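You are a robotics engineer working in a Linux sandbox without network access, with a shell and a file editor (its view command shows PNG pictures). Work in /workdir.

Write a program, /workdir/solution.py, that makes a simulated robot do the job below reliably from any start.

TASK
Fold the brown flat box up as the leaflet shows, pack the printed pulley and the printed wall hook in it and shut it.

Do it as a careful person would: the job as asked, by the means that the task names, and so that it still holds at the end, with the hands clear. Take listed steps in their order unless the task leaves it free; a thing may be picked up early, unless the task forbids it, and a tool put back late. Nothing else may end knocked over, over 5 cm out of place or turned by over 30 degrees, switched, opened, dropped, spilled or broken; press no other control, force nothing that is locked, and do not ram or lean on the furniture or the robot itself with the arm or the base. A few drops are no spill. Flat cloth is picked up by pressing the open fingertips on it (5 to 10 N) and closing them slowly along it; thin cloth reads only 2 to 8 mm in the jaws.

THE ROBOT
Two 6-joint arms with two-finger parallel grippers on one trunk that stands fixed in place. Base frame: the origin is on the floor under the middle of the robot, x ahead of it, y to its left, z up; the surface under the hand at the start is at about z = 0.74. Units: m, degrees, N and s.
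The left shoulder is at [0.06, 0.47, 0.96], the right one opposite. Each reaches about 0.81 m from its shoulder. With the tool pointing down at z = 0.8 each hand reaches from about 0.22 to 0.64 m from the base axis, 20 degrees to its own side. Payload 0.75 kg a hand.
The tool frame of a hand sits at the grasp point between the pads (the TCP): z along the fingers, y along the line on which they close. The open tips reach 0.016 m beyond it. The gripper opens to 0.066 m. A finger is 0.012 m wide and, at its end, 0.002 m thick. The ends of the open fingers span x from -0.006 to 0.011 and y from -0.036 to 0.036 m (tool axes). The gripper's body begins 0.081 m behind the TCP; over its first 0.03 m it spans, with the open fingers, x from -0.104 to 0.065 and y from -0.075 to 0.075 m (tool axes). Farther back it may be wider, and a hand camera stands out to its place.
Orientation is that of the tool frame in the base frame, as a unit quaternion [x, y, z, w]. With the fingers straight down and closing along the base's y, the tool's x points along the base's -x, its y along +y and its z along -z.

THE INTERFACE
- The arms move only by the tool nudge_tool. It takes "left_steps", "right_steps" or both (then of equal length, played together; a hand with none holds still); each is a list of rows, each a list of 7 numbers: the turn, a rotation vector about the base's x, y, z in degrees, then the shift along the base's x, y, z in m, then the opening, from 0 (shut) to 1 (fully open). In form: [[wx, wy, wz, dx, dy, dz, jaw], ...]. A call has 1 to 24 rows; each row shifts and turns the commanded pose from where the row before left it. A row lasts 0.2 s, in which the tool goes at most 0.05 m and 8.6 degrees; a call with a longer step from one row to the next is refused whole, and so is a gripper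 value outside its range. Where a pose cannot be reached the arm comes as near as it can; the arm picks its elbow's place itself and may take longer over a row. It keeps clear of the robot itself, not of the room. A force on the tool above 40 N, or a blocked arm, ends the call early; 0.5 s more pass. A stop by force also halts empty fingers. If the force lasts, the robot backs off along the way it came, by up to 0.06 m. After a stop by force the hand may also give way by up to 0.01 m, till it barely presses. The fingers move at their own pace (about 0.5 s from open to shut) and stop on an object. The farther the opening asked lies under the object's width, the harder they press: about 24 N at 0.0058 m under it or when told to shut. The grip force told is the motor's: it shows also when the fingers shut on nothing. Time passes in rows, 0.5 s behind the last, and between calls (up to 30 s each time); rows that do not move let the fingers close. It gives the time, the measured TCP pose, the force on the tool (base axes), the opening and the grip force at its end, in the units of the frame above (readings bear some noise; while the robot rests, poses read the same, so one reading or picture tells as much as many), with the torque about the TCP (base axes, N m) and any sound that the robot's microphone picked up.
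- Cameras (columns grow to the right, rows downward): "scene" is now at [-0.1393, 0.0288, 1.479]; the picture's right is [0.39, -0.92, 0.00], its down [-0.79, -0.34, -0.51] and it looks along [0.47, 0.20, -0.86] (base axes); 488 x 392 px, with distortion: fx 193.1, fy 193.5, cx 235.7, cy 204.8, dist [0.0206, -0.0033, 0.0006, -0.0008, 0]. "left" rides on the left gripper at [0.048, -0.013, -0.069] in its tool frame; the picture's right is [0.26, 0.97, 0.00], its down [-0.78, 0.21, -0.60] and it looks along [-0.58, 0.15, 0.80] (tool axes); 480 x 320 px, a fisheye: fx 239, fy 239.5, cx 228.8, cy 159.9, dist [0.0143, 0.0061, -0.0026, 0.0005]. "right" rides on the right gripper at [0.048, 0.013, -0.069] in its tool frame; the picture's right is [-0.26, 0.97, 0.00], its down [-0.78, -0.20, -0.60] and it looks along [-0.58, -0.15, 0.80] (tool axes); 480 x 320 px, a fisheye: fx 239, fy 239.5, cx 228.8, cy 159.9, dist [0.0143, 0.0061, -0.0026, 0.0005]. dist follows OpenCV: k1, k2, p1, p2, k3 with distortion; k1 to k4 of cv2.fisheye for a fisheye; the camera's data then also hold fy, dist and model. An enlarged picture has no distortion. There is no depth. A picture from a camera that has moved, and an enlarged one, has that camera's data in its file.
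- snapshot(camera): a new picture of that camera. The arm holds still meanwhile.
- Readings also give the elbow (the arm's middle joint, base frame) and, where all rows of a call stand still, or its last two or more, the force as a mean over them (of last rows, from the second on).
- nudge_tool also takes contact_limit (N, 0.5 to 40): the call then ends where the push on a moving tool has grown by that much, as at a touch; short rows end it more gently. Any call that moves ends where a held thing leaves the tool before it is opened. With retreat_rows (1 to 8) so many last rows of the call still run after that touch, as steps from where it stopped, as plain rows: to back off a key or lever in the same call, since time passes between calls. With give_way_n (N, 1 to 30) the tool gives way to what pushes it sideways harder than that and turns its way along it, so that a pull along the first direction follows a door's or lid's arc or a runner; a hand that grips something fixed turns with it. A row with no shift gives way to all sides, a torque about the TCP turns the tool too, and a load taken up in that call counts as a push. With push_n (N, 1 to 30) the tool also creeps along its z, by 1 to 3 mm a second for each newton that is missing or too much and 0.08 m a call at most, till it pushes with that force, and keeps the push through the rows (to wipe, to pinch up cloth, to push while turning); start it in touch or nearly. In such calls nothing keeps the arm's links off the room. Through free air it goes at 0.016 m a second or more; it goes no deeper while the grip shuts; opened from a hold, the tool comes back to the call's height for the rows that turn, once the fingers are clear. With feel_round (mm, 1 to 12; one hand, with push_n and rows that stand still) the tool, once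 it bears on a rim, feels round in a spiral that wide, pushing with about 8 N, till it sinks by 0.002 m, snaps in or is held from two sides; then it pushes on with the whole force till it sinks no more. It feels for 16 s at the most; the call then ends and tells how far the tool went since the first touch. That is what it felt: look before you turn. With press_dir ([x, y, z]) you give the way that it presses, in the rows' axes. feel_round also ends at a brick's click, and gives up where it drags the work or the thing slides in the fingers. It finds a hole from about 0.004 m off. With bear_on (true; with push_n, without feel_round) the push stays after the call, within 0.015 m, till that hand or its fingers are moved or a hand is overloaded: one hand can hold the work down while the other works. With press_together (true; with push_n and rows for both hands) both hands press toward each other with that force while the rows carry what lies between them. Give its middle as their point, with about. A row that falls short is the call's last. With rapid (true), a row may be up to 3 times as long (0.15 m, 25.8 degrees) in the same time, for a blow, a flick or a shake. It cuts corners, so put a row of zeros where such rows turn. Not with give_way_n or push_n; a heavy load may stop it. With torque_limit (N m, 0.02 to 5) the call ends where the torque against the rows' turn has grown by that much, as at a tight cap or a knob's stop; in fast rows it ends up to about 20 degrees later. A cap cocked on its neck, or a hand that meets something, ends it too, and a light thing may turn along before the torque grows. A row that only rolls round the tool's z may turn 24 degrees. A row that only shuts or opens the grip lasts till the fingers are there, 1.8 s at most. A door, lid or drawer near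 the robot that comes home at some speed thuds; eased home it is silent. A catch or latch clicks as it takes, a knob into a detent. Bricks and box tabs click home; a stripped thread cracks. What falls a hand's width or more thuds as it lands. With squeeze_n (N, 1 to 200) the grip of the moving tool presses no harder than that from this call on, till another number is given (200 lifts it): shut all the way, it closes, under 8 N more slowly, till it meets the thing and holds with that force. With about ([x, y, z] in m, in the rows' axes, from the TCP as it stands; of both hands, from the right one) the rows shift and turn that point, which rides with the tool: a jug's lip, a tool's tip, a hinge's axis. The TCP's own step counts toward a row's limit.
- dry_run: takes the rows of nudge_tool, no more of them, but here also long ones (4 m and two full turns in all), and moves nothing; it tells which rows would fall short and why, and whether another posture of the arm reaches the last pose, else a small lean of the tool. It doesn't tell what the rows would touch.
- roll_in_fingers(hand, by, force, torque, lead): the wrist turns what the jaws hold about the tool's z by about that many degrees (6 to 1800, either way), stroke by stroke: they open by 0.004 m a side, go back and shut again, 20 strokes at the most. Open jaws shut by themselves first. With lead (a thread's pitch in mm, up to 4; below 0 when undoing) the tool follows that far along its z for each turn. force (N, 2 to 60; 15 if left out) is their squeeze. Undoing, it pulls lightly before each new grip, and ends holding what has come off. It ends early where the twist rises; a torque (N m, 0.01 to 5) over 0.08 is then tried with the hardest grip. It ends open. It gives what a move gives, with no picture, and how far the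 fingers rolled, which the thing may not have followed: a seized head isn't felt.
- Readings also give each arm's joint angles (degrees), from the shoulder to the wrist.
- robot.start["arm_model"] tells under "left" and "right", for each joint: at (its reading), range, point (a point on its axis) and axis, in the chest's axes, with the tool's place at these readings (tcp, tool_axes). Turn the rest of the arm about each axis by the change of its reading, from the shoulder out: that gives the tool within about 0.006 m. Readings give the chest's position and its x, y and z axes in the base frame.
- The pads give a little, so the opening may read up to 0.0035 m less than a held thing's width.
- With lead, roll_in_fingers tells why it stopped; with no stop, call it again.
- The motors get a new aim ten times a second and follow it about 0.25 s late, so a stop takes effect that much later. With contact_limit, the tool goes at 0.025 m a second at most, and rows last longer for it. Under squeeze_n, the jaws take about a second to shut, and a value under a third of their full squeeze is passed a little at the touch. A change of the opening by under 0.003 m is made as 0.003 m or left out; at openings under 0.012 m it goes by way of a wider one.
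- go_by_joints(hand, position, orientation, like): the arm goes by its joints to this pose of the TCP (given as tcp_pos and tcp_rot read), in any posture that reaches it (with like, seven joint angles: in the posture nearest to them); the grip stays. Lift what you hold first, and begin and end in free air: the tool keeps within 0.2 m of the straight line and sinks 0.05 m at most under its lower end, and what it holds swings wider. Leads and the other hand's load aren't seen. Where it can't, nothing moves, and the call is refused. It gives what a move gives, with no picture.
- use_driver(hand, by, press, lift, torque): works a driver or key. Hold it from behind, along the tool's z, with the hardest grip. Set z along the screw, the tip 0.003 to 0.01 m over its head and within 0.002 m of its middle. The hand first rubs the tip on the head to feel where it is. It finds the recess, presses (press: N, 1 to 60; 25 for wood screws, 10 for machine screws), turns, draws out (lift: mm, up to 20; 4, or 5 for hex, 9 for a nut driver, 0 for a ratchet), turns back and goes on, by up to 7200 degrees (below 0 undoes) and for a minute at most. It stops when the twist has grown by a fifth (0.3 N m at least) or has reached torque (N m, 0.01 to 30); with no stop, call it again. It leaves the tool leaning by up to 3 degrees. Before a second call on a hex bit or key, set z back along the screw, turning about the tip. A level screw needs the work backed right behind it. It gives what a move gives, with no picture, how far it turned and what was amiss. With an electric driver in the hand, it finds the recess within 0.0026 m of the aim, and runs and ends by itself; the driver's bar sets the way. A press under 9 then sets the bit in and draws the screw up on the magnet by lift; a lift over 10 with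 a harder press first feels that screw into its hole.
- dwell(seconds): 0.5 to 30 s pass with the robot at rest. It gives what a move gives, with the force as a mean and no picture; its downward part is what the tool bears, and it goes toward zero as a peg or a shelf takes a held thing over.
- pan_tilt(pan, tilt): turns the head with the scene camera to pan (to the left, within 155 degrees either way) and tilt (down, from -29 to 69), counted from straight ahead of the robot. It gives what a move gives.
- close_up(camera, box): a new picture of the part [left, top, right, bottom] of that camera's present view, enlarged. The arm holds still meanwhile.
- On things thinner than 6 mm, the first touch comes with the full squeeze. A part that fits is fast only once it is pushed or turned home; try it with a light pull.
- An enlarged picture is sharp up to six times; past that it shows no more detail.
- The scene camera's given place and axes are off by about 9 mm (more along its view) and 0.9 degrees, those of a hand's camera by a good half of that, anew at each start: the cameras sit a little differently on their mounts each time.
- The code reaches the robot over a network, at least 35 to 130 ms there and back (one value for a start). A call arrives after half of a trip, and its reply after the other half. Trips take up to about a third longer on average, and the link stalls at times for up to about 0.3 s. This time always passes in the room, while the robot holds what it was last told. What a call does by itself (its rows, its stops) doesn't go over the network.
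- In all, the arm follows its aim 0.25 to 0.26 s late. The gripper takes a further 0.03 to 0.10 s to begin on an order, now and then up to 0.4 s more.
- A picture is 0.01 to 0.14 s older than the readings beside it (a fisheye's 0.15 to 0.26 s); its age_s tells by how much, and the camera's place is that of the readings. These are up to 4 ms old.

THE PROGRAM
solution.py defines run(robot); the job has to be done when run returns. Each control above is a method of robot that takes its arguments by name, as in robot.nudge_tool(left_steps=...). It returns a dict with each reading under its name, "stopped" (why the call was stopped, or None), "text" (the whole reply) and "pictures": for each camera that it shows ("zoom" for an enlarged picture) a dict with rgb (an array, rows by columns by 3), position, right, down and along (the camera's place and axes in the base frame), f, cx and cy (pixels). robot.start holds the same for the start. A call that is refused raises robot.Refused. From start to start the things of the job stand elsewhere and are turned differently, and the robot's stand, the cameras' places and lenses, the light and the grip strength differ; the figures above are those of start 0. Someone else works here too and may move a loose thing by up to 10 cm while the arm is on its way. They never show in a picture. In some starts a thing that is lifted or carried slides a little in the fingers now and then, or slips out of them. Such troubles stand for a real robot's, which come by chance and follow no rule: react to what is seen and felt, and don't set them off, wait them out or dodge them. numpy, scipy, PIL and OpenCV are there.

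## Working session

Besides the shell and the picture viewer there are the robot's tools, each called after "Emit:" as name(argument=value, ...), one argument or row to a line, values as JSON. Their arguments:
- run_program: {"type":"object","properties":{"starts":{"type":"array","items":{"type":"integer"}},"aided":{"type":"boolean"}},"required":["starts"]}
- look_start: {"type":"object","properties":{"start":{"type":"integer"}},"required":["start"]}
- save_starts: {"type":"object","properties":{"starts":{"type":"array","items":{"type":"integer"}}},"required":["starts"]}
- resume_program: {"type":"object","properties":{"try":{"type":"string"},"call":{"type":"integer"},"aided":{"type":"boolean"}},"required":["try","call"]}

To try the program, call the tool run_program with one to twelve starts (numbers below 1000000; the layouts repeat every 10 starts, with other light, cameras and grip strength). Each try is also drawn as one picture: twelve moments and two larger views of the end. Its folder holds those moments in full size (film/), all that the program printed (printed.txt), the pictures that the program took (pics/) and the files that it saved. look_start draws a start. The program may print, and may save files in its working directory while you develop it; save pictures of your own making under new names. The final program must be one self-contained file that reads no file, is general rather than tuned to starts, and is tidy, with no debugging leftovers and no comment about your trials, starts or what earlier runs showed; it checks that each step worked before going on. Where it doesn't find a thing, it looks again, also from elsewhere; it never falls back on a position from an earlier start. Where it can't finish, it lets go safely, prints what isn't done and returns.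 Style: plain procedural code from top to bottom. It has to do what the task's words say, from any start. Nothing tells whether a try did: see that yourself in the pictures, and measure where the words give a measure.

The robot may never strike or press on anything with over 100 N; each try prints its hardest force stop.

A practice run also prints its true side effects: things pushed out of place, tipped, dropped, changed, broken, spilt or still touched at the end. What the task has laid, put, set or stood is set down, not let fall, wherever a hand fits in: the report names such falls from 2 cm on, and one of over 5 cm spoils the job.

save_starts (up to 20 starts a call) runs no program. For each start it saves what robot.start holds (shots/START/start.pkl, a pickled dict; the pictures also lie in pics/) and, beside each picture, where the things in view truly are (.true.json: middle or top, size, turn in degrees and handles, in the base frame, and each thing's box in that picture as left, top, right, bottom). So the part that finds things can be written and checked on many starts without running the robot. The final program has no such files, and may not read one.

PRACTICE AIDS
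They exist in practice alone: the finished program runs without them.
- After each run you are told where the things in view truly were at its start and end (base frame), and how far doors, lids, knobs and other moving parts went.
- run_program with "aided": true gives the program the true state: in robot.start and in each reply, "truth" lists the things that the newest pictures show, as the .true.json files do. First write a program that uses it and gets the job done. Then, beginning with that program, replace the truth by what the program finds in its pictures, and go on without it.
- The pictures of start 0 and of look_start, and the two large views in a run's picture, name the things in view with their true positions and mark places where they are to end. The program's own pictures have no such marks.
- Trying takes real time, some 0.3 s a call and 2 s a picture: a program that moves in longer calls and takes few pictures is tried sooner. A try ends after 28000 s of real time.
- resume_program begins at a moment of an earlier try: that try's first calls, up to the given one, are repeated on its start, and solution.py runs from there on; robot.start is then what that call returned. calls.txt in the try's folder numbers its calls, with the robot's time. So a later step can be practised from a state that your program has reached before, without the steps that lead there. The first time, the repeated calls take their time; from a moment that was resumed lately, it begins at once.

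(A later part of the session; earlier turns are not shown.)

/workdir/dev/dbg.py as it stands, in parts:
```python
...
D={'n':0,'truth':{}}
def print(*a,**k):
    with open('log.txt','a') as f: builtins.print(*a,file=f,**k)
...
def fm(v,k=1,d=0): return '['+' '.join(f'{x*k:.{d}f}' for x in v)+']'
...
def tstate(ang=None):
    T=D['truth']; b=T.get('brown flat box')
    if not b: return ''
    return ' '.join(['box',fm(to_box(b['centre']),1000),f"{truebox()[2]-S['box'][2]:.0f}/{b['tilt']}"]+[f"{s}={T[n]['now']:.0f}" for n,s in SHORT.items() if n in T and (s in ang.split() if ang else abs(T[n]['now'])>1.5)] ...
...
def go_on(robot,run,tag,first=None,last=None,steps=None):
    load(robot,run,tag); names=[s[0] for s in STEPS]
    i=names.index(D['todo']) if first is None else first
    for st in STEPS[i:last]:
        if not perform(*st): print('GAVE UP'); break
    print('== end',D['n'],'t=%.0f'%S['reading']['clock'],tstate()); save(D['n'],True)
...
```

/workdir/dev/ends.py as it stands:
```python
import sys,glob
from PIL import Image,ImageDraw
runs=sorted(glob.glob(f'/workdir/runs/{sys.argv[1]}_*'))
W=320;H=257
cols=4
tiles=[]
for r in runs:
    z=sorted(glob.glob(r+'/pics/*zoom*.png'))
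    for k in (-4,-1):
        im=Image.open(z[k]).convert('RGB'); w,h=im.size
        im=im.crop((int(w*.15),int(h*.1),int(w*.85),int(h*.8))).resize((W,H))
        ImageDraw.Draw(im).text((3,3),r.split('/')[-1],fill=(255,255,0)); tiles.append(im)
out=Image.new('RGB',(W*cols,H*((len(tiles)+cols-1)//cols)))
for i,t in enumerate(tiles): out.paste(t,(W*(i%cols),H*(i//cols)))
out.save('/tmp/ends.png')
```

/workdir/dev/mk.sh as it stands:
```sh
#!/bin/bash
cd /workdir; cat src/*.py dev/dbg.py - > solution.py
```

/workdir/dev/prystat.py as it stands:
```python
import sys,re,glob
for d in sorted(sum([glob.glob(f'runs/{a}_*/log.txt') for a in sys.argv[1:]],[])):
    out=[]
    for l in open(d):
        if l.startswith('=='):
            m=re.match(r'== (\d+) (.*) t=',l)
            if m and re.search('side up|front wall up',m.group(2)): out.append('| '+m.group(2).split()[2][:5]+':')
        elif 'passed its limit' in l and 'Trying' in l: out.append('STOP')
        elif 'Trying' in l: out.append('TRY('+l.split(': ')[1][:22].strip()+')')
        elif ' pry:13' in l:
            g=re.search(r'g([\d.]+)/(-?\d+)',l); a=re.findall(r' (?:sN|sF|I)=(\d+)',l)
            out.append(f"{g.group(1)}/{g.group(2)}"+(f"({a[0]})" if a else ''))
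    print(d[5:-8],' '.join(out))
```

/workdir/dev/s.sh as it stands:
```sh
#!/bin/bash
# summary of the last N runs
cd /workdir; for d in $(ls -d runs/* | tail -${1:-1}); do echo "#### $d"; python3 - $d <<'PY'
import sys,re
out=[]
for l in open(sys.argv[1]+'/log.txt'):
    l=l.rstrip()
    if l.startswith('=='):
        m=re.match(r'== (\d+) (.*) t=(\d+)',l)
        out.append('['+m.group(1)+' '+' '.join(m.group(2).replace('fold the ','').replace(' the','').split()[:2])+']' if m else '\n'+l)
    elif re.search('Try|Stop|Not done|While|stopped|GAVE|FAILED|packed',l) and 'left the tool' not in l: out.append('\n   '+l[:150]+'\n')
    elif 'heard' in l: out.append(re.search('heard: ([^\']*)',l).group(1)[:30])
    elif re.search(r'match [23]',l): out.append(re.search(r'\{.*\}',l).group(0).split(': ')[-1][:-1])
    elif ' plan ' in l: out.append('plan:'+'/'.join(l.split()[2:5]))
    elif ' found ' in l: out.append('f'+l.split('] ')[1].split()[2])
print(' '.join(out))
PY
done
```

```bash
cd /workdir; python3 dev/prystat.py 107; dev/s.sh 12 | cut -c1-700 | grep -v '^== end' ; python3 dev/ends.py 107
```

```text
107_start2225 | near: 53.5/6(37) | far: 48.8/0(7) 52.6/4(42) | front: 53.5/9(22)
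107_start23457 | near: 47.5/0(10) 52.5/8(45) | far: 52.7/4(35) | front: 53.8/10(22)
107_start31414 | near: 54.0/8(36) | far: 53.2/5(35) | front: 54.3/9(22)
107_start350018 | near: 53.1/6(36) | far: 49.1/0 47.5/0(4) 48.1/0(9) 53.6/4(43) | front: 55.1/10(22)
107_start4443 | near: 53.0/7(36) | far: 49.0/0(4) 51.2/2(36) | front: 54.0/8(22)
107_start51230 | near: 48.2/0 48.2/0(8) 50.8/4(38) | far: 48.8/0(7) 51.8/3(41) | front: 53.8/10(23)
107_start512344 | near: 48.0/0 50.2/4(34) | far: 53.0/4(37) | front: 52.8/9(21)
107_start6061 | near: 48.5/0(8) 54.0/9(43) | far: 48.7/0(8) 51.6/4(42) | front: 54.0/10(22)
107_start70312 | near: 53.9/8(36) | far: 52.4/5(35) STOP | front: 53.4/8(21)
107_start77706 | near: 54.6/10(37) | far: 52.8/5(35) | front: 52.6/6(19)
107_start8881 | near: 47.3/0(5) 53.0/8(40) | far: 48.9/0(5) 52.5/6(39) | front: 54.1/8(21)
107_start888889 | near: 48.0/0(4) 53.3/10(38) | far: 49.0/0(4) 52.4/5(38) | front: 48.4/4(22) TRY(the inner wall jammed.)
#### runs/107_start2225
[40 near side] 113 [85 far side] 83 [141 back ears] [164 front ears] [217 front wall] 54 [248 lock front] click, click 92 92 [295 back wall] 0 [319 far wing] 94 [342 near wing] 102 [364 flap in] 56 [376 pack pulley] f0.96 plan:left/30/0 f0.96 plan:left/0/0 f0.95 [414 pack wall] f0.93 plan:right/30/180 f0.92 plan:right/10/0 f0.90 [448 shut lid] 
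   The box is folded, packed and shut.
 
#### runs/107_start23457
[40 near side] 113 [111 far side] 83 [156 back ears] [179 front ears] [232 front wall] 54 [263 lock front] click, click 92 94 [308 back wall] 0 [332 far wing] 86 [355 near wing] 128 [377 flap in] 56 [389 pack pulley] f0.96 plan:left/35/0 f0.97 plan:left/10/0 f0.94 [427 pack wall] f0.93 plan:right/35/180 f0.92 plan:right/30/0 f0.92 plan:right/10/0 f0.89 [473 shut lid] 
   The box is folded, packed and shut.
 
#### runs/107_start31414
[40 near side] 81 [85 far side] 83 [130 back ears] [153 front ears] [191 front wall] 54 [222 lock front] click, click 92 92 [267 back wall] 0 [291 far wing] 94 [315 near wing] 118 [339 flap in] 54 [351 pack pulley] f0.96 plan:left/35/0 f0.97 plan:left/10/0 f0.95 [389 pack wall] f0.92 plan:right/25/0 f0.92 plan:right/10/0 f0.90 [422 shut lid] 
   The box is folded, packed and shut.
 
#### runs/107_start350018
[40 near side] 71 [100 far side] 85 [178 back ears] [216 front ears] [269 front wall] 54 [300 lock front] click, click 94 94 [350 back wall] 0 [374 far wing] 96 [395 near wing] 112 [416 flap in] 58 [428 pack pulley] f0.94 plan:left/35/0 f0.95 plan:left/10/0 f0.91 [466 pack wall] f0.89 plan:right/20/180 f0.91 plan:right/0/180 f0.88 [499 shut lid] 
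   The box is folded, packed and shut.
 
#### runs/107_start4443
[40 near side] 83 [85 far side] 83 [141 back ears] [164 front ears] [217 front wall] 54 [248 lock front] click, click 92 92 [292 back wall] 0 [316 far wing] 96 [339 near wing] 132 [360 flap in] 60 [372 pack pulley] f0.97 plan:left/10/0 f0.93 [397 pack wall] f0.92 plan:right/10/0 f0.89 [417 shut lid] 
   The box is folded, packed and shut.
 
#### runs/107_start51230
[40 near side] 79 [122 far side] 80 [178 back ears] [201 front ears] [254 front wall] 54 [285 lock front] click, click 94 94 [334 back wall] 0 [358 far wing] 94 [382 near wing] 132 [403 flap in] 56 [415 pack pulley] f0.95 plan:left/30/0 f0.96 plan:left/5/0 f0.92 [453 pack wall] f0.90 plan:right/30/0 f0.91 plan:right/15/180 f0.91 plan:right/0/0 f0.89 [501 shut lid] 
   The box is folded, packed and shut.
 
#### runs/107_start512344
[40 near side] 85 [111 far side] 83 [156 back ears] [179 front ears] [217 front wall] 54 [248 lock front] click, click 92 92 [292 back wall] 0 [316 far wing] 92 [337 near wing] 132 [358 flap in] 54 [370 pack pulley] f0.97 plan:left/35/0 f0.97 plan:left/10/0 f0.94 [408 pack wall] f0.92 plan:right/25/0 f0.93 plan:right/10/0 f0.91 plan:right/10/180 f0.91 [454 shut lid] 
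   The box is folded, packed and shut.
 
#### runs/107_start6061
[40 near side] 77 [111 far side] 83 [167 back ears] [190 front ears] [228 front wall] 54 [259 lock front] click, click 96 96 [304 back wall] 0 [328 far wing] 96 [351 near wing] 126 [373 flap in] 54 [385 pack pulley] f0.95 plan:left/40/0 f0.95 plan:left/25/0 f0.96 plan:left/0/0 f0.93 [436 pack wall] f0.91 plan:right/10/0 f0.89 [456 shut lid] 
   The box is folded, packed and shut.
 
#### runs/107_start70312
[40 near side] 89 [100 far side] 85 [145 back ears] [168 front ears] 
      ! 179 ['stopped in row 2 (right hand): the force on the tool passed its limit at 40 N (the readings are from after the stop); the commanded pose is
 
   Trying to fold the front ears in: a move ended early: stopped in row 2 (right hand): the force on the tool passed its limit at 40 N (the readings are 
 [225 front wall] 52 [256 lock front] click, click 92 92 [302 back wall] 0 [326 far wing] 96 [350 near wing] 128 [373 flap in] 56 [385 pack pulley] f0.96 plan:left/10/0 f0.93 plan:left/0/0 f0.95 [422 pack wall] f0.91 plan:right/25/180 f0.91 plan:right/10/180 f0.91 plan:right/0/180 f0.86 [468 shut lid] 
   The box is folded, packed and shut.
 
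#### runs/107_start77706
[40 near side] 86 [85 far side] 81 [130 back ears] [153 front ears] [191 front wall] 54 [222 lock front] click, click 94 92 [269 back wall] 0 [293 far wing] 96 [314 near wing] 132 [335 flap in] 56 [347 pack pulley] f0.95 plan:left/30/0 f0.96 plan:left/0/0 f0.95 [385 pack wall] f0.91 plan:right/0/180 f0.89 [406 shut lid] 
   The box is folded, packed and shut.
 
#### runs/107_start8881
[40 near side] 153 [111 far side] 83 [167 back ears] [190 front ears] [228 front wall] 54 [259 lock front] click, click 94 94 [309 back wall] 0 [333 far wing] 94 [354 near wing] 136 [378 flap in] 58 [390 pack pulley] f0.97 plan:left/40/0 f0.97 plan:left/25/0 f0.97 plan:left/0/0 f0.95 [441 pack wall] f0.92 plan:right/10/0 f0.89 [461 shut lid] 
   The box is folded, packed and shut.
 
#### runs/107_start888889
[40 near side] 149 [111 far side] 82 [182 back ears] [205 front ears] [243 front wall] 54 [274 lock front] 
   Trying to lock the front wall: the inner wall jammed.
 click, click 92 92 [359 back wall] 0 [383 far wing] 94 [406 near wing] 132 [427 flap in] 56 [439 pack pulley] f0.94 plan:left/10/0 f0.89 [464 pack wall] f0.91 plan:right/25/0 f0.90 plan:right/10/0 f0.88 [497 shut lid] 
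   The box is folded, packed and shut.
 
```

View /tmp/ends.png

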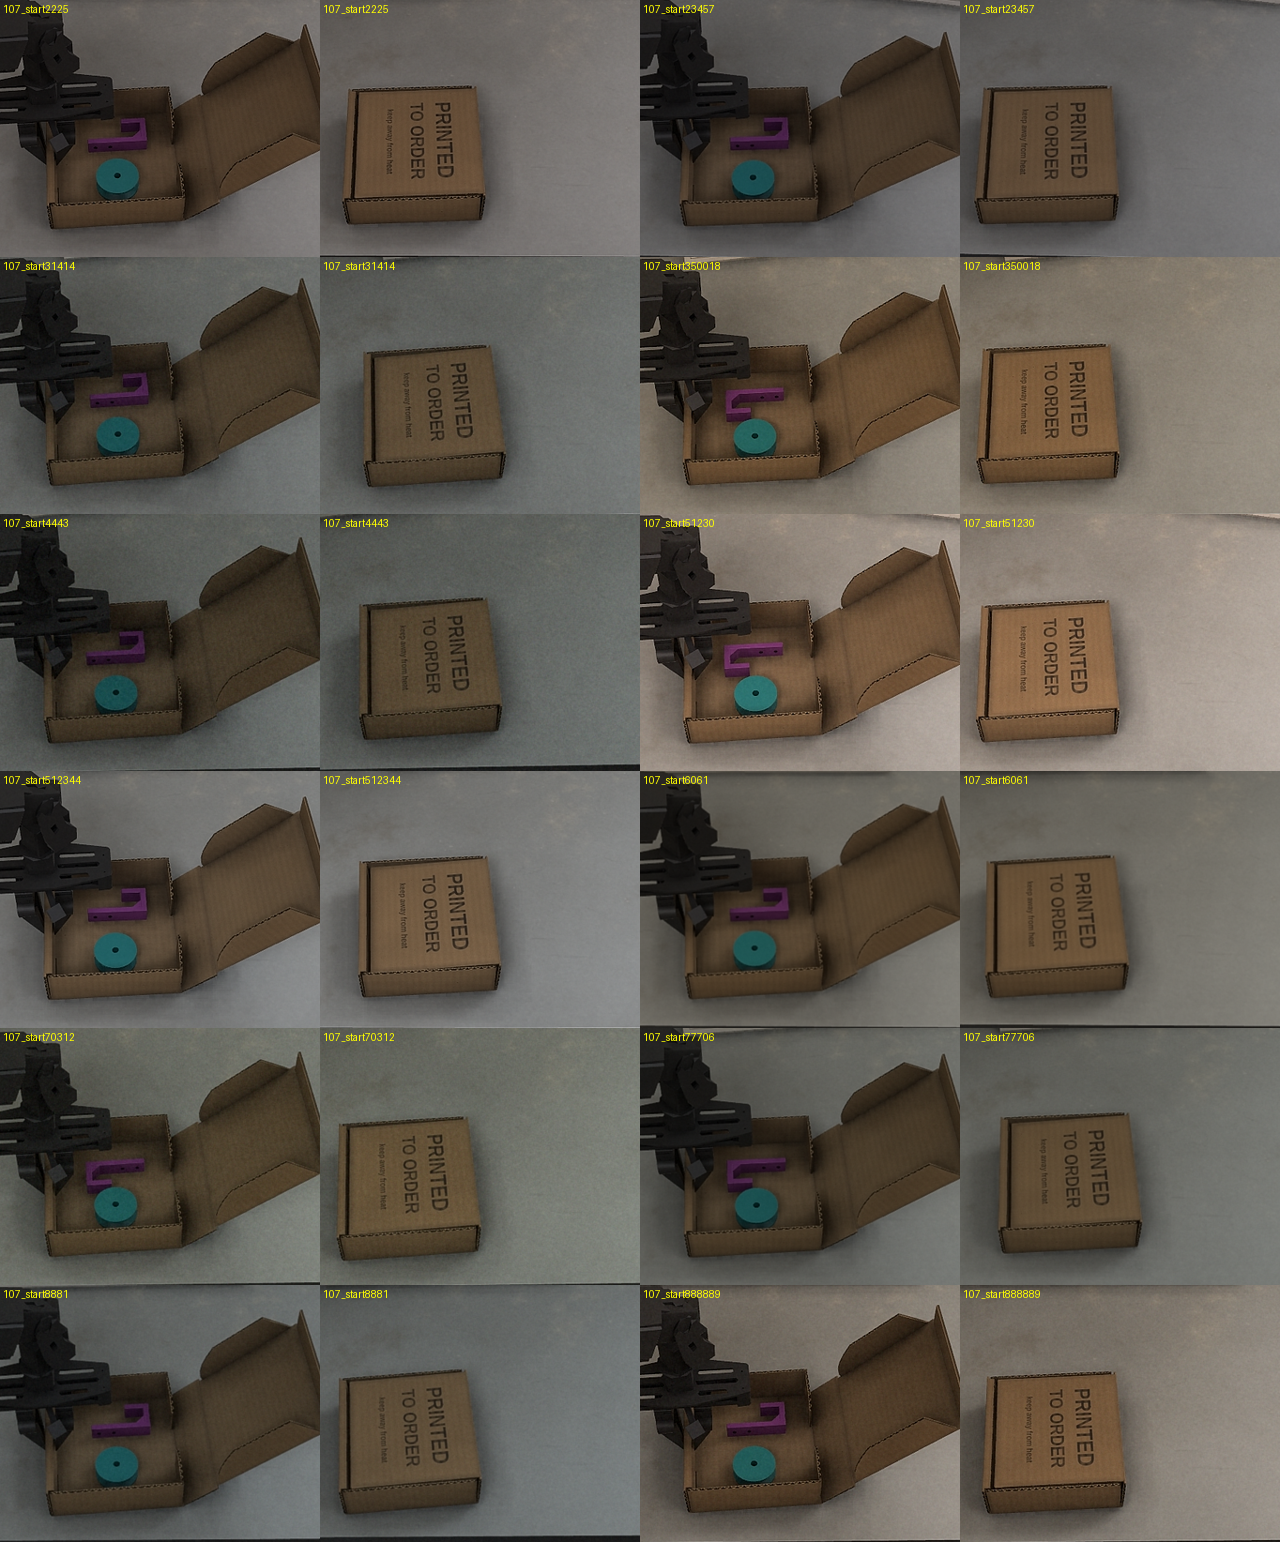

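```bash
cd /workdir; grep -B9 -A8 "Trying" runs/107_start70312/log.txt | cut -c1-200; echo; sed -n '/== 274/,/== 359/p' runs/107_start888889/log.txt | grep -v "rise\|match" | cut -c1-170
```

```text
== 168 fold the front ears in t=297 box [-3 -6 2] -0/0 sN=79 sF=80 bN=90 bF=90
169   match 1 [4.4 2.1 0.1] {} 0.91
169 located [0.415 -0.050 -17.731] None box [-3 -4 2] -0/0 sN=79 sF=80 bN=90 bF=90 t=297
171   match 1 [4.9 2.2 -0.1] {} 0.90
173   match 1 [4.9 3.2 -0.1] {} 0.91
175   match 1 [4.9 3.2 -0.1] {} 0.90
177   match 1 [4.9 2.2 -0.1] {} 0.90
178 shift_box:8 l [-3 149 3] e [-3 -1 -0] F [-7 3 17] r [-3 -253 3] e [-3 -3 -0] F [-3 -6 28] box [-3 -4 2] -0/0
   ! 179 ['stopped in row 2 (right hand): the force on the tool passed its limit at 40 N (the readings are from after the stop); the commanded pose is now the measured one']
Trying to fold the front ears in: a move ended early: stopped in row 2 (right hand): the force on the tool passed its limit at 40 N (the readings are from after the stop); the commanded pose is now th
180 back_off:6 r [2 -244 5] e [-3 -4 -0] F [7 11 -1] g28.1/0 box [0 -4 2] 1/0
181 back_off:7 r [-3 -255 60] e [-4 -9 -0] F [2 3 -10] g28.4/0 box [-0 -5 2] 1/0
182 rise:2 r [-4 -255 110] e [-5 -9 0] F [-1 1 -11] g28.4/0 box [-0 -5 2] 1/0
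184 back_off:6 l [5 147 12] e [1 -1 1] F [-11 5 2] g27.9/0 box [-0 -5 2] 1/0
185 back_off:7 l [-4 150 58] e [-2 -0 -8] F [16 -7 -6] g27.9/0 box [-0 -5 2] 1/0
186 rise:2 l [-4 149 104] e [-2 -0 -6] F [-1 1 -8] g27.9/0 box [-0 -5 2] 1/0
188   match 1 [4.9 2.7 0.5] {} 0.90
188 located [0.417 -0.052 -16.268] None box [-3 -4 2] -1/0 sN=78 sF=80 bN=90 bF=90 t=319

== 274 lock the front wall t=490 box [-5 -0 1] -0/0 sN=77 sF=77 fN=78 fF=78 bN=88 bF=89 F=53 T=21 I=15
275 located [0.430 0.073 -2.402] None box [-5 -1 1] -1/0 sN=77 sF=77 fN=78 fF=78 bN=88 bF=89 F=53 T=21 I=15 t=490
280 roll_inner_wall:17 r [-1 -77 48] e [-1 0 -1] F [-2 -5 15] g65.1/0 box [-5 -1 1] -1/0 sN=78 sF=77 F=51
281 bear_on_back_ears:2 r [-1 -72 43] e [-1 3 -0] F [-8 -8 19] g53.0/0 box [-5 -1 1] -1/0 sN=86 sF=83 fN=84 fF=81 bN=93 bF=94 F=49
284 roll_inner_wall:21 l [1 100 70] e [1 0 -1] F [-11 6 5] g51.8/0 box [-5 -1 1] -1/0 fN=88 fF=87 F=75
285 bear_on_back_ears:2 r [-1 -72 39] e [-1 3 -1] F [-8 -6 17] g45.3/0 box [-5 -1 1] -1/0 sN=91 sF=88
286 roll_inner_wall:24 l [1 62 39] e [1 2 -2] F [-9 9 6] g52.1/0 box [-5 -1 1] -1/0 fN=90 fF=90 F=90 T=69 I=29
287 bear_on_back_ears:2 r [0 -72 44] e [0 3 0] F [6 6 -9] g51.2/0 box [-6 -2 1] -1/0 sN=89 bN=89 bF=90 T=71
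288 roll_inner_wall:30 l [-1 61 29] e [-1 2 -4] F [-11 9 5] g49.0/0 box [-6 2 1] -1/0 T=86 I=27
289 roll_inner_wall:30 l [-1 62 27] e [-1 2 -4] F [-11 10 7] g44.0/0 box [-6 5 1] -1/0 T=92
290 roll_inner_wall:30 l [-2 63 24] e [-2 2 -4] F [-12 12 5] g39.1/2 box [-6 3 1] 0/0 sF=90 F=88 T=97 I=33
291 roll_inner_wall:31 l [-1 64 21] e [-1 0 -2] F [-14 13 7] g35.7/2 box [-5 2 1] 0/0 I=42
292 close_inner_wall:2 l [0 64 11] e [0 1 -1] F [4 -4 10] g23.9/12 box [-5 -3 1] 0/0 I=63
293 close_inner_wall:17 l [-2 78 5] e [-2 -1 -3] F [14 -14 -6] g65.7/0 box [-6 0 1] 0/0 sN=78 sF=80 fN=79 fF=81 F=54 T=54 I=38
294 close_inner_wall:18 l [-1 78 77] e [-1 -1 -3] F [-2 1 -8] g65.7/0 box [-6 0 1] 0/0
Trying to lock the front wall: the inner wall jammed.
295 back_off:6 r [1 -31 49] e [1 4 5] F [2 3 -6] g66.0/0 box [-6 0 1] 0/0
296 back_off:7 r [2 -78 75] e [1 -0 -3] F [10 10 -9] g66.0/0 box [-6 0 1] 0/0
299 back_off:6 l [1 77 83] e [1 -1 2] F [11 -9 -3] g65.7/0 box [-6 0 1] 0/0
300 back_off:7 l [2 78 134] e [-2 1 -3] F [-1 0 -8] g65.7/0 box [-6 0 1] 0/0
302 located [0.428 0.066 -2.247] None box [-5 -1 1] 0/0 sN=78 sF=80 fN=79 fF=81 bN=88 bF=89 F=54 T=54 I=38 t=538
311 shift_box:8 l [7 -20 3] e [-3 -0 0] F [-12 11 15] r [-1 -250 2] e [-1 0 -1] F [-1 -3 20] box [-5 -1 1] 0/0
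312 shift_box:14 l [1 3 3] e [-0 0 0] F [13 -16 5] r [4 -229 2] e [3 -1 -1] F [-9 -15 13] box [-9 19 1] 2/0
313 shift_box:16 l [9 -17 21] e [0 -1 -2] F [6 -5 -7] r [2 -249 21] e [-1 -1 -2] F [-1 -1 -10] box [0 0 1] 0/0
317 located [0.424 0.086 -0.159] None box [-4 -1 1] 0/0 sN=78 sF=80 fN=78 fF=80 bN=88 bF=89 F=52 T=54 I=38 t=555
322 roll_inner_wall:17 r [-0 -78 47] e [-0 -1 -2] F [-7 -8 16] g64.8/0 box [-5 -1 1] -1/0 F=51
323 bear_on_back_ears:2 r [1 -73 43] e [1 2 -0] F [-10 -8 18] g56.4/0 box [-5 -1 1] -1/0 sN=86 sF=86 fN=84 fF=84 bN=94 bF=96
326 roll_inner_wall:21 l [0 81 50] e [0 1 -1] F [-2 4 -7] g50.2/0 box [-5 -1 1] -1/0 fN=86 fF=86 F=60
327 bear_on_back_ears:2 r [-0 -73 38] e [-0 2 -2] F [-4 -1 15] g45.3/0 box [-5 -1 1] -1/0 sN=92 sF=92 fN=89 fF=89
328 roll_inner_wall:24 l [0 60 38] e [0 -0 -1] F [-10 8 5] g38.7/0 box [-5 -1 1] -1/0 F=90 T=66 I=43
329 bear_on_back_ears:2 r [1 -71 45] e [1 4 1] F [11 11 -10] g50.5/0 box [-5 -3 1] -1/0 sN=87 sF=87 bN=89 bF=90 F=88
330 roll_inner_wall:30 l [-2 60 27] e [-2 1 -6] F [-10 8 4] g47.7/1 box [-5 -0 1] -1/0 T=68 I=55
331 roll_inner_wall:30 l [-2 62 24] e [-2 2 -7] F [-11 10 3] g41.5/2 box [-5 3 1] 0/0 I=63
332 roll_inner_wall:30 l [-3 63 21] e [-3 2 -7] F [-10 11 4] g40.0/0 box [-5 4 1] 0/0 T=73
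333 roll_inner_wall:31 l [-3 64 17] e [-3 1 -5] F [-11 11 4] g35.3/0 box [-5 3 1] 0/0 T=78 I=66
334 close_inner_wall:2 l [-2 65 8] e [-2 1 -4] F [1 -0 4] g27.6/3 box [-5 -1 2] 0/0 T=82 I=75
   ! 335 ['stopped in row 4 (left hand): the held thing left the tool; the commanded pose is now the measured one']
336 close_inner_wall:7 l [-0 72 5] e [-0 1 -2] F [12 -12 -6] g10.2/2 box [-3 -1 2] 0/0 F=90 T=76 I=103
337 close_inner_wall:9 l [-1 74 6] e [-1 1 -1] F [12 -12 -6] g8.4/18 box [-4 -0 2] 0/0
338 close_inner_wall:11 l [-1 74 6] e [-1 1 -1] F [12 -11 -5] g8.4/19 box [-4 -0 2] 0/0
   ! 339 ['heard: click, click']
339 close_inner_wall:12 l [-1 74 5] e [-1 1 2] F [-8 5 26] g8.4/19 box [-4 -0 1] 0/0 sN=89 sF=89 T=80 I=100
340 close_inner_wall:17 l [0 78 8] e [0 -1 -0] F [10 -10 -8] g66.0/0 box [-4 1 2] 0/0
341 close_inner_wall:18 l [-0 80 81] e [-0 1 1] F [-2 1 -9] g66.0/0 box [-4 1 2] 0/0
348 located [0.424 0.078 -0.112] None box [-4 -0 2] 0/0 sN=89 sF=89 fN=90 fF=90 bN=89 bF=89 F=90 T=80 I=99 t=602
353 press_ridge:6 l [1 69 51] e [1 -2 -1] F [0 0 29] g49.9/0 box [-4 -0 2] 0/0 T=91 I=89
354 press_ridge:7 l [-0 70 68] e [-0 -1 -2] F [2 -1 -7] g49.9/0 box [-5 -0 2] 0/0
== 359 fold the back wall up t=615 box [-5 -0 2] 0/0 sN=89 sF=89 fN=90 fF=90 bN=89 bF=89 F=89 T=91 I=88
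```

```bash
cd /workdir; dev/mk.sh <<'EOF'
_search=search_part
def search_part(name,pic):
    p=_search(name,pic); t=D['truth'].get('printed '+name)
    print(D['n'],'search',name,pic.get('hand','scene'),'%.2f'%p['fit'],fm(p['place'][:2],1,3) if 'place' in p else None,p.get('yaw'),p.get('mirror'),t and t['centre'],tstate())
    if 'hand' not in pic and not D.get('seen '+name):
        D['seen '+name]=True
        return dict(fit=0.0)
    if 'hand' in pic: p['fit']=min(p['fit'],0.4+p['fit']/5)
    return p
def run(robot):
    go_on(robot,'107_start512344',370,10,12)
EOF
```

```text
(no output)
```

Emit:
resume_program(
  try="107_start512344",
  call=370,
  aided=true,
)

```text
start 512344: the program ran to its end; ended at 906 s after 111 calls; force stops 0; side effects: none; picture: runs/108_start512344/film.png
truly, at the start (base frame, m): brown flat box middle [0.482, 0.033, 0.741], turned 169.0 degrees; printed pulley middle [0.671, 0.122, 0.749], turned 100.0 degrees; brown flat box inside top [0.482, 0.031, 0.743], turned 169.0 degrees; printed wall hook middle [0.617, -0.157, 0.749], turned -114.0 degrees; brown flat box right front ear middle [0.398, 0.153, 0.741], turned to -0.0 degrees (shut 90.0, open 0.0); brown flat box right lid wing middle [0.351, -0.145, 0.741], turned to 0.0 degrees (shut 90.0, open 0.0); brown flat box right back ear middle [0.359, -0.046, 0.741], turned to 0.0 degrees (shut 90.0, open 0.0); pin cap middle [0.375, 0.345, 0.746], turned 90.0 degrees; brown flat box inner wall middle [0.511, 0.185, 0.741], turned to 0.0 degrees (shut 90.0, open 0.0); brown flat box wall top middle [0.506, 0.159, 0.741], turned to -0.0 degrees (shut 90.0, open 0.0); brown flat box front wall middle [0.501, 0.132, 0.741], turned to -0.0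 degrees (shut 90.0, open 0.0); brown flat box right side middle [0.378, 0.053, 0.741], turned to -0.0 degrees (shut 90.0, open 0.0); brown flat box lid middle [0.445, -0.16, 0.741], turned to 0.0 degrees (shut 90.0, open 0.0); brown flat box back wall middle [0.463, -0.066, 0.741], turned to -0.0 degrees (shut 90.0, open 0.0); gear crank middle [0.445, 0.372, 0.754], turned -90.0 degrees; brown flat box lid flap middle [0.428, -0.249, 0.741], turned to 0.0 degrees (shut 90.0, open 0.0)
truly, at the end (base frame, m): brown flat box middle [0.383, -0.002, 0.741], turned 161.0 degrees; printed pulley middle [0.351, 0.007, 0.752], turned 111.0 degrees; brown flat box inside top [0.383, -0.003, 0.743], turned 161.0 degrees; printed wall hook middle [0.419, -0.022, 0.752], turned -110.0 degrees; brown flat box lid flap middle [0.311, -0.209, 0.885], turned to 56.4 degrees (shut 90.0, open 0.0); brown flat box left lid wing middle [0.403, -0.176, 0.835], turned to 92.5 degrees (shut 90.0, open 0.0); brown flat box wall top middle [0.408, 0.068, 0.79], turned to 90.0 degrees (shut 90.0, open 0.0); brown flat box lid middle [0.328, -0.16, 0.819], turned to -0.2 degrees (shut 90.0, open 0.0); brown flat box front wall middle [0.409, 0.071, 0.766], turned to 89.4 degrees (shut 90.0, open 0.0); brown flat box inner wall middle [0.406, 0.064, 0.766], turned to 89.2 degrees (shut 90.0, open 0.0); pin cap middle [0.375, 0.345, 0.746], turned 90.0 degrees; folded teal t-shirt middle [0.392, -0.515, 0.771], turned -89.0 degrees; folded teal t-shirt middle [0.395, -0.511, 0.75], turned -91.0 degrees; brown flat box right side middle [0.306, 0.025, 0.766], turned to 89.3 degrees (shut 90.0, open 0.0); brown flat box right lid wing middle [0.259, -0.126, 0.835], turned to 93.3 degrees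 (shut 90.0, open 0.0); gear crank middle [0.445, 0.372, 0.754], turned -90.0 degrees
truly, parts that move: brown flat box right front ear turns from 90 (shut) to 0 (open) degrees: -0 at the start, -5.5 to 122.8 on the way, 89.6 at the end; brown flat box right lid wing turns from 90 (shut) to 0 (open) degrees: 0 at the start, 0 to 156.3 on the way, 93.3 at the end; brown flat box right back ear turns from 90 (shut) to 0 (open) degrees: 0 at the start, -5.5 to 147 on the way, 87 at the end; brown flat box inner wall turns from 90 (shut) to 0 (open) degrees: 0 at the start, 0 to 107.2 on the way, 89.2 at the end; brown flat box wall top turns from 90 (shut) to 0 (open) degrees: -0 at the start, -0.2 to 98 on the way, 90 at the end; brown flat box front wall turns from 90 (shut) to 0 (open) degrees: -0 at the start, -0.2 to 95.4 on the way, 89.4 at the end; brown flat box right side turns from 90 (shut) to 0 (open) degrees: -0 at the start, -0 to 137.2 on the way, 89.3 at the end; brown flat box lid turns from 90 (shut) to 0 (open) degrees: 0 at the start, -8.2 to 11.5 on the way, -0.2 at the end
```

```bash
cd /workdir; grep "search\|found\|plan\|Try\|==\| ! " runs/108_*/log.txt | cut -c1-150
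```

```text
== 370 pack the pulley t=732 box [-1 -4 1] 2/0 sN=89 sF=89 fN=90 fF=90 bN=87 bF=90 F=90 T=91 I=89 B=41 wN=93 wF=92 P=56
378 search pulley scene 0.97 [0.669 0.124] 0 1 [0.671, 0.122, 0.749] box [2 -0 1] 1/0 sN=89 sF=89 fN=90 fF=90 bN=87 bF=90 F=89 T=90 I=89 B=41 wN=93 wF
380 search pulley right 0.88 [0.670 0.125] 0 1 [0.671, 0.122, 0.749] box [2 -0 1] 1/0 sN=89 sF=89 fN=90 fF=90 bN=87 bF=90 F=89 T=90 I=89 B=41 wN=93 wF
383 search pulley left 0.96 [0.669 0.124] 0 1 [0.671, 0.122, 0.749] box [2 -0 1] 1/0 sN=89 sF=89 fN=90 fF=90 bN=87 bF=90 F=89 T=90 I=89 B=41 wN=93 wF=
386 search pulley right 0.00 None None None [0.671, 0.122, 0.749] box [2 -0 1] 1/0 sN=89 sF=89 fN=90 fF=90 bN=87 bF=90 F=89 T=90 I=89 B=41 wN=93 wF=92
389 search pulley left 0.95 [0.670 0.124] 0 1 [0.671, 0.122, 0.749] box [2 -0 1] 1/0 sN=89 sF=89 fN=90 fF=90 bN=87 bF=90 F=89 T=90 I=89 B=41 wN=93 wF=
390 found pulley [0.669 0.124] 0 1 0.59 ([0.671, 0.122, 0.749], 100.0, 0)
391 plan left 35 0 [-67 43 0]
403 search pulley scene 0.97 [0.603 0.169] 0 1 [0.604, 0.166, 0.749] box [1 -1 1] 1/0 sN=89 sF=89 fN=90 fF=90 bN=87 bF=90 F=89 T=90 I=89 B=41 wN=93 wF
403 found pulley [0.603 0.169] 0 1 0.97 ([0.604, 0.166, 0.749], 100.0, 0)
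404 plan left 10 0 [-0 0 0]
419 search pulley scene 0.94 [0.353 0.009] 0 1 [0.352, 0.006, 0.752] box [1 -1 1] 1/0 sN=89 sF=89 fN=90 fF=90 bN=87 bF=90 F=89 T=90 I=89 B=41 wN=93 wF
419 found pulley [0.353 0.009] 0 1 0.94 ([0.352, 0.006, 0.752], 110.0, 0)
== 420 pack the wall hook t=809 box [1 -1 1] 1/0 sN=89 sF=89 fN=90 fF=90 bN=87 bF=90 F=89 T=90 I=89 B=41 wN=93 wF=92 P=56
423 search wall hook scene 0.93 [0.613 -0.154] 248 1 [0.617, -0.157, 0.749] box [1 -1 1] 1/0 sN=89 sF=89 fN=90 fF=90 bN=87 bF=90 F=89 T=90 I=89 B=41 w
425 search wall hook right 0.88 [0.617 -0.152] 248 1 [0.617, -0.157, 0.749] box [1 -1 1] 1/0 sN=89 sF=89 fN=90 fF=90 bN=87 bF=90 F=89 T=90 I=89 B=41 w
428 search wall hook left 0.85 [0.615 -0.153] 244 1 [0.617, -0.157, 0.749] box [1 -1 1] 1/0 sN=89 sF=89 fN=90 fF=90 bN=87 bF=90 F=89 T=90 I=89 B=41 wN
431 search wall hook right 0.00 None None None [0.617, -0.157, 0.749] box [1 -1 1] 1/0 sN=89 sF=89 fN=90 fF=90 bN=87 bF=90 F=89 T=90 I=89 B=41 wN=93 w
434 search wall hook left 0.91 [0.616 -0.154] 248 1 [0.617, -0.157, 0.749] box [1 -1 1] 1/0 sN=89 sF=89 fN=90 fF=90 bN=87 bF=90 F=89 T=90 I=89 B=41 wN
435 found wall hook [0.616 -0.154] 248 1 0.58 ([0.617, -0.157, 0.749], -114.0, 0)
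436 plan right 25 0 [-33 -23 0]
448 search wall hook scene 0.93 [0.583 -0.176] 248 1 [0.586, -0.179, 0.749] box [1 -1 1] 1/0 sN=89 sF=89 fN=90 fF=90 bN=87 bF=90 F=89 T=90 I=89 B=41 w
448 found wall hook [0.583 -0.176] 248 1 0.93 ([0.586, -0.179, 0.749], -112.0, 0)
449 plan right 10 0 [-0 -0 0]
464 search wall hook scene 0.78 [0.403 0.019] 248 1 [0.402, 0.015, 0.752] box [1 -0 1] 1/0 sN=89 sF=89 fN=90 fF=90 bN=87 bF=90 F=89 T=90 I=89 B=41 wN=
464 found wall hook [0.403 0.019] 248 1 0.78 ([0.402, 0.015, 0.752], -110.0, 0)
465 plan left 5 0 [0 0 0]
480 search wall hook scene 0.90 [0.420 -0.018] 248 1 [0.419, -0.022, 0.752] box [1 -2 1] 1/0 sN=89 sF=89 fN=90 fF=90 bN=87 bF=90 F=89 T=90 I=89 B=41 w
480 found wall hook [0.420 -0.018] 248 1 0.90 ([0.419, -0.022, 0.752], -110.0, 0)
== end 481 t=905 box [1 -2 1] 1/0 sN=89 sF=89 fN=90 fF=90 bN=87 bF=90 F=89 T=90 I=89 B=41 wN=93 wF=92 P=56
```

```bash
cd /workdir; cat src/*.py > solution.py; python3 - <<'EOF'
import ast,re,collections
s=open('solution.py').read(); t=ast.parse(s)
names=[n.name for n in ast.walk(t) if isinstance(n,ast.FunctionDef)]+[x.id for n in t.body if isinstance(n,ast.Assign) for x in n.targets if isinstance(x,ast.Name)]
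for n in sorted(set(names)):
    if len(re.findall(r'\b'+n+r'\b',s))<2: print('unused',n)
L=s.split('\n')
print(collections.Counter(min(len(l)//10*10,150) for l in L))
for i,l in enumerate(L):
    if len(l)>130: print(i+1,len(l),l.strip()[:60])
for i,l in enumerate(L):
    if l.startswith('# ---'):
        k=0
        while L[i-1-k]=='': k+=1
        print(i+1,k,l[66:])
print([l for l in L if re.search(r'truth|open\(|pickle|print\(',l)])
EOF
grep -n "#" solution.py | grep -v -- "-----"
```

```text
unused run
Counter({0: 354, 20: 217, 10: 143, 30: 134, 40: 129, 50: 115, 60: 113, 90: 93, 70: 91, 80: 73, 100: 55, 110: 49, 120: 32, 130: 15, 140: 2})
180 135 return [{hand: [float(v) for v in (*(step / n), np.clip(S['o
192 131 reply = note(S['robot'].nudge_tool(**{hand + '_steps': [row[
242 139 track.append((q + YIELD * (leverage(hand, q, point) @ (push0
481 134 fit = least_squares(lambda x: np.r_[outline_errors(*view(x),
592 138 + [(project(corrected(pic), finger_points(pic, TIP_CORNER)) 
637 132 S.update(robot=robot, reading=robot.start, aim={}, goal={}, 
779 135 'wall hook': (np.array([(-36, -18), (36, -18), (36, 18), (7,
799 135 outline, shape = near[:2] + (PARTS[name][0] * [1, mirror]) @
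827 141 for hand, x, y, azimuth in (('right', 0.52, -0.25, 60), ('le
896 137 swing({hand: inverse(hand, np.array([0.38, 0.27 * SIDE[hand]
941 135 steps = np.column_stack([np.interp(np.linspace(0, 1, n + 1)[
1096 137 up = ((28, 30, 0.112, 0.038, 0, 0), (42, 34, 0.092, 0.050, 0
1123 131 return way(from_box([0, 0.0785 - width / 2, height]), box_to
1267 140 line('right', [grip(a, slant=60) for a in (125, 110, 95)] + 
1391 131 HULL = np.array(block((-0.02, 0.032), (-0.075, 0.075), (-0.0
1436 134 spin, spot = S['box'][2] + 90 * side - part['yaw'], (0.025 i
22 2  geometry and arm kinematics
100 2  moving the arms
262 2  the box as hinged panels
346 2  cameras
650 4  seeing the half-folded box and the parts
839 2  holding, shifting and folding
1179 2  the back wall, the wings and the flap
1380 2  packing
1547 2  the job
["            print('Trying to %s: %s.' % (what, trouble))", "        print('Stopping: %s.' % trouble)", "    print('Not done: %s.' % ', '.join(step[0] for step in left) if left else 'The box is folded, packed and shut.')"]
14:# What the program knows at the moment: readings, commands, calibration, the box's pose and folds.
102:# Each joint sticks within a band around its command (degrees), sags under the arm's weight and yields to
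103:# a load (degrees per N m). The commands lead by that much.
197:        # A stop sets the commands to where the hands stand, less most of their sag.
263:# Box frame: origin under the middle of the bottom, X toward the far side wall, Y toward the front wall, Z up.
651:# Every picture is laid out on the table's plane, where a thing covers the shadow that it casts from the camera.
777:# name: the outline, the place to grip it and the width there. The hook is gripped across its x.
1023:    # The back wall jams on ears that stick out, so the back ears are bent farther.
1112:    # The inner wall only just fits between the sides, so they are left free to give way.
1114:    # Dragging the box along keeps the front wall upright till the inner wall hooks behind the ears.
1181:# Tool axes in the flat blank: fingers along the lid toward the bottom, one on each face of the card.
1373:    # Only a flap that is tucked in keeps the lid from springing up again.
1382:# A part is carried so high that it clears the walls even if it slides in the fingers and hangs down.
1390:# Points of the gripper's rail, bracket and camera, from between the fingertips.
1549:# What to do, and the box's pose (x, y, turn) at which both arms reach well for it.
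```

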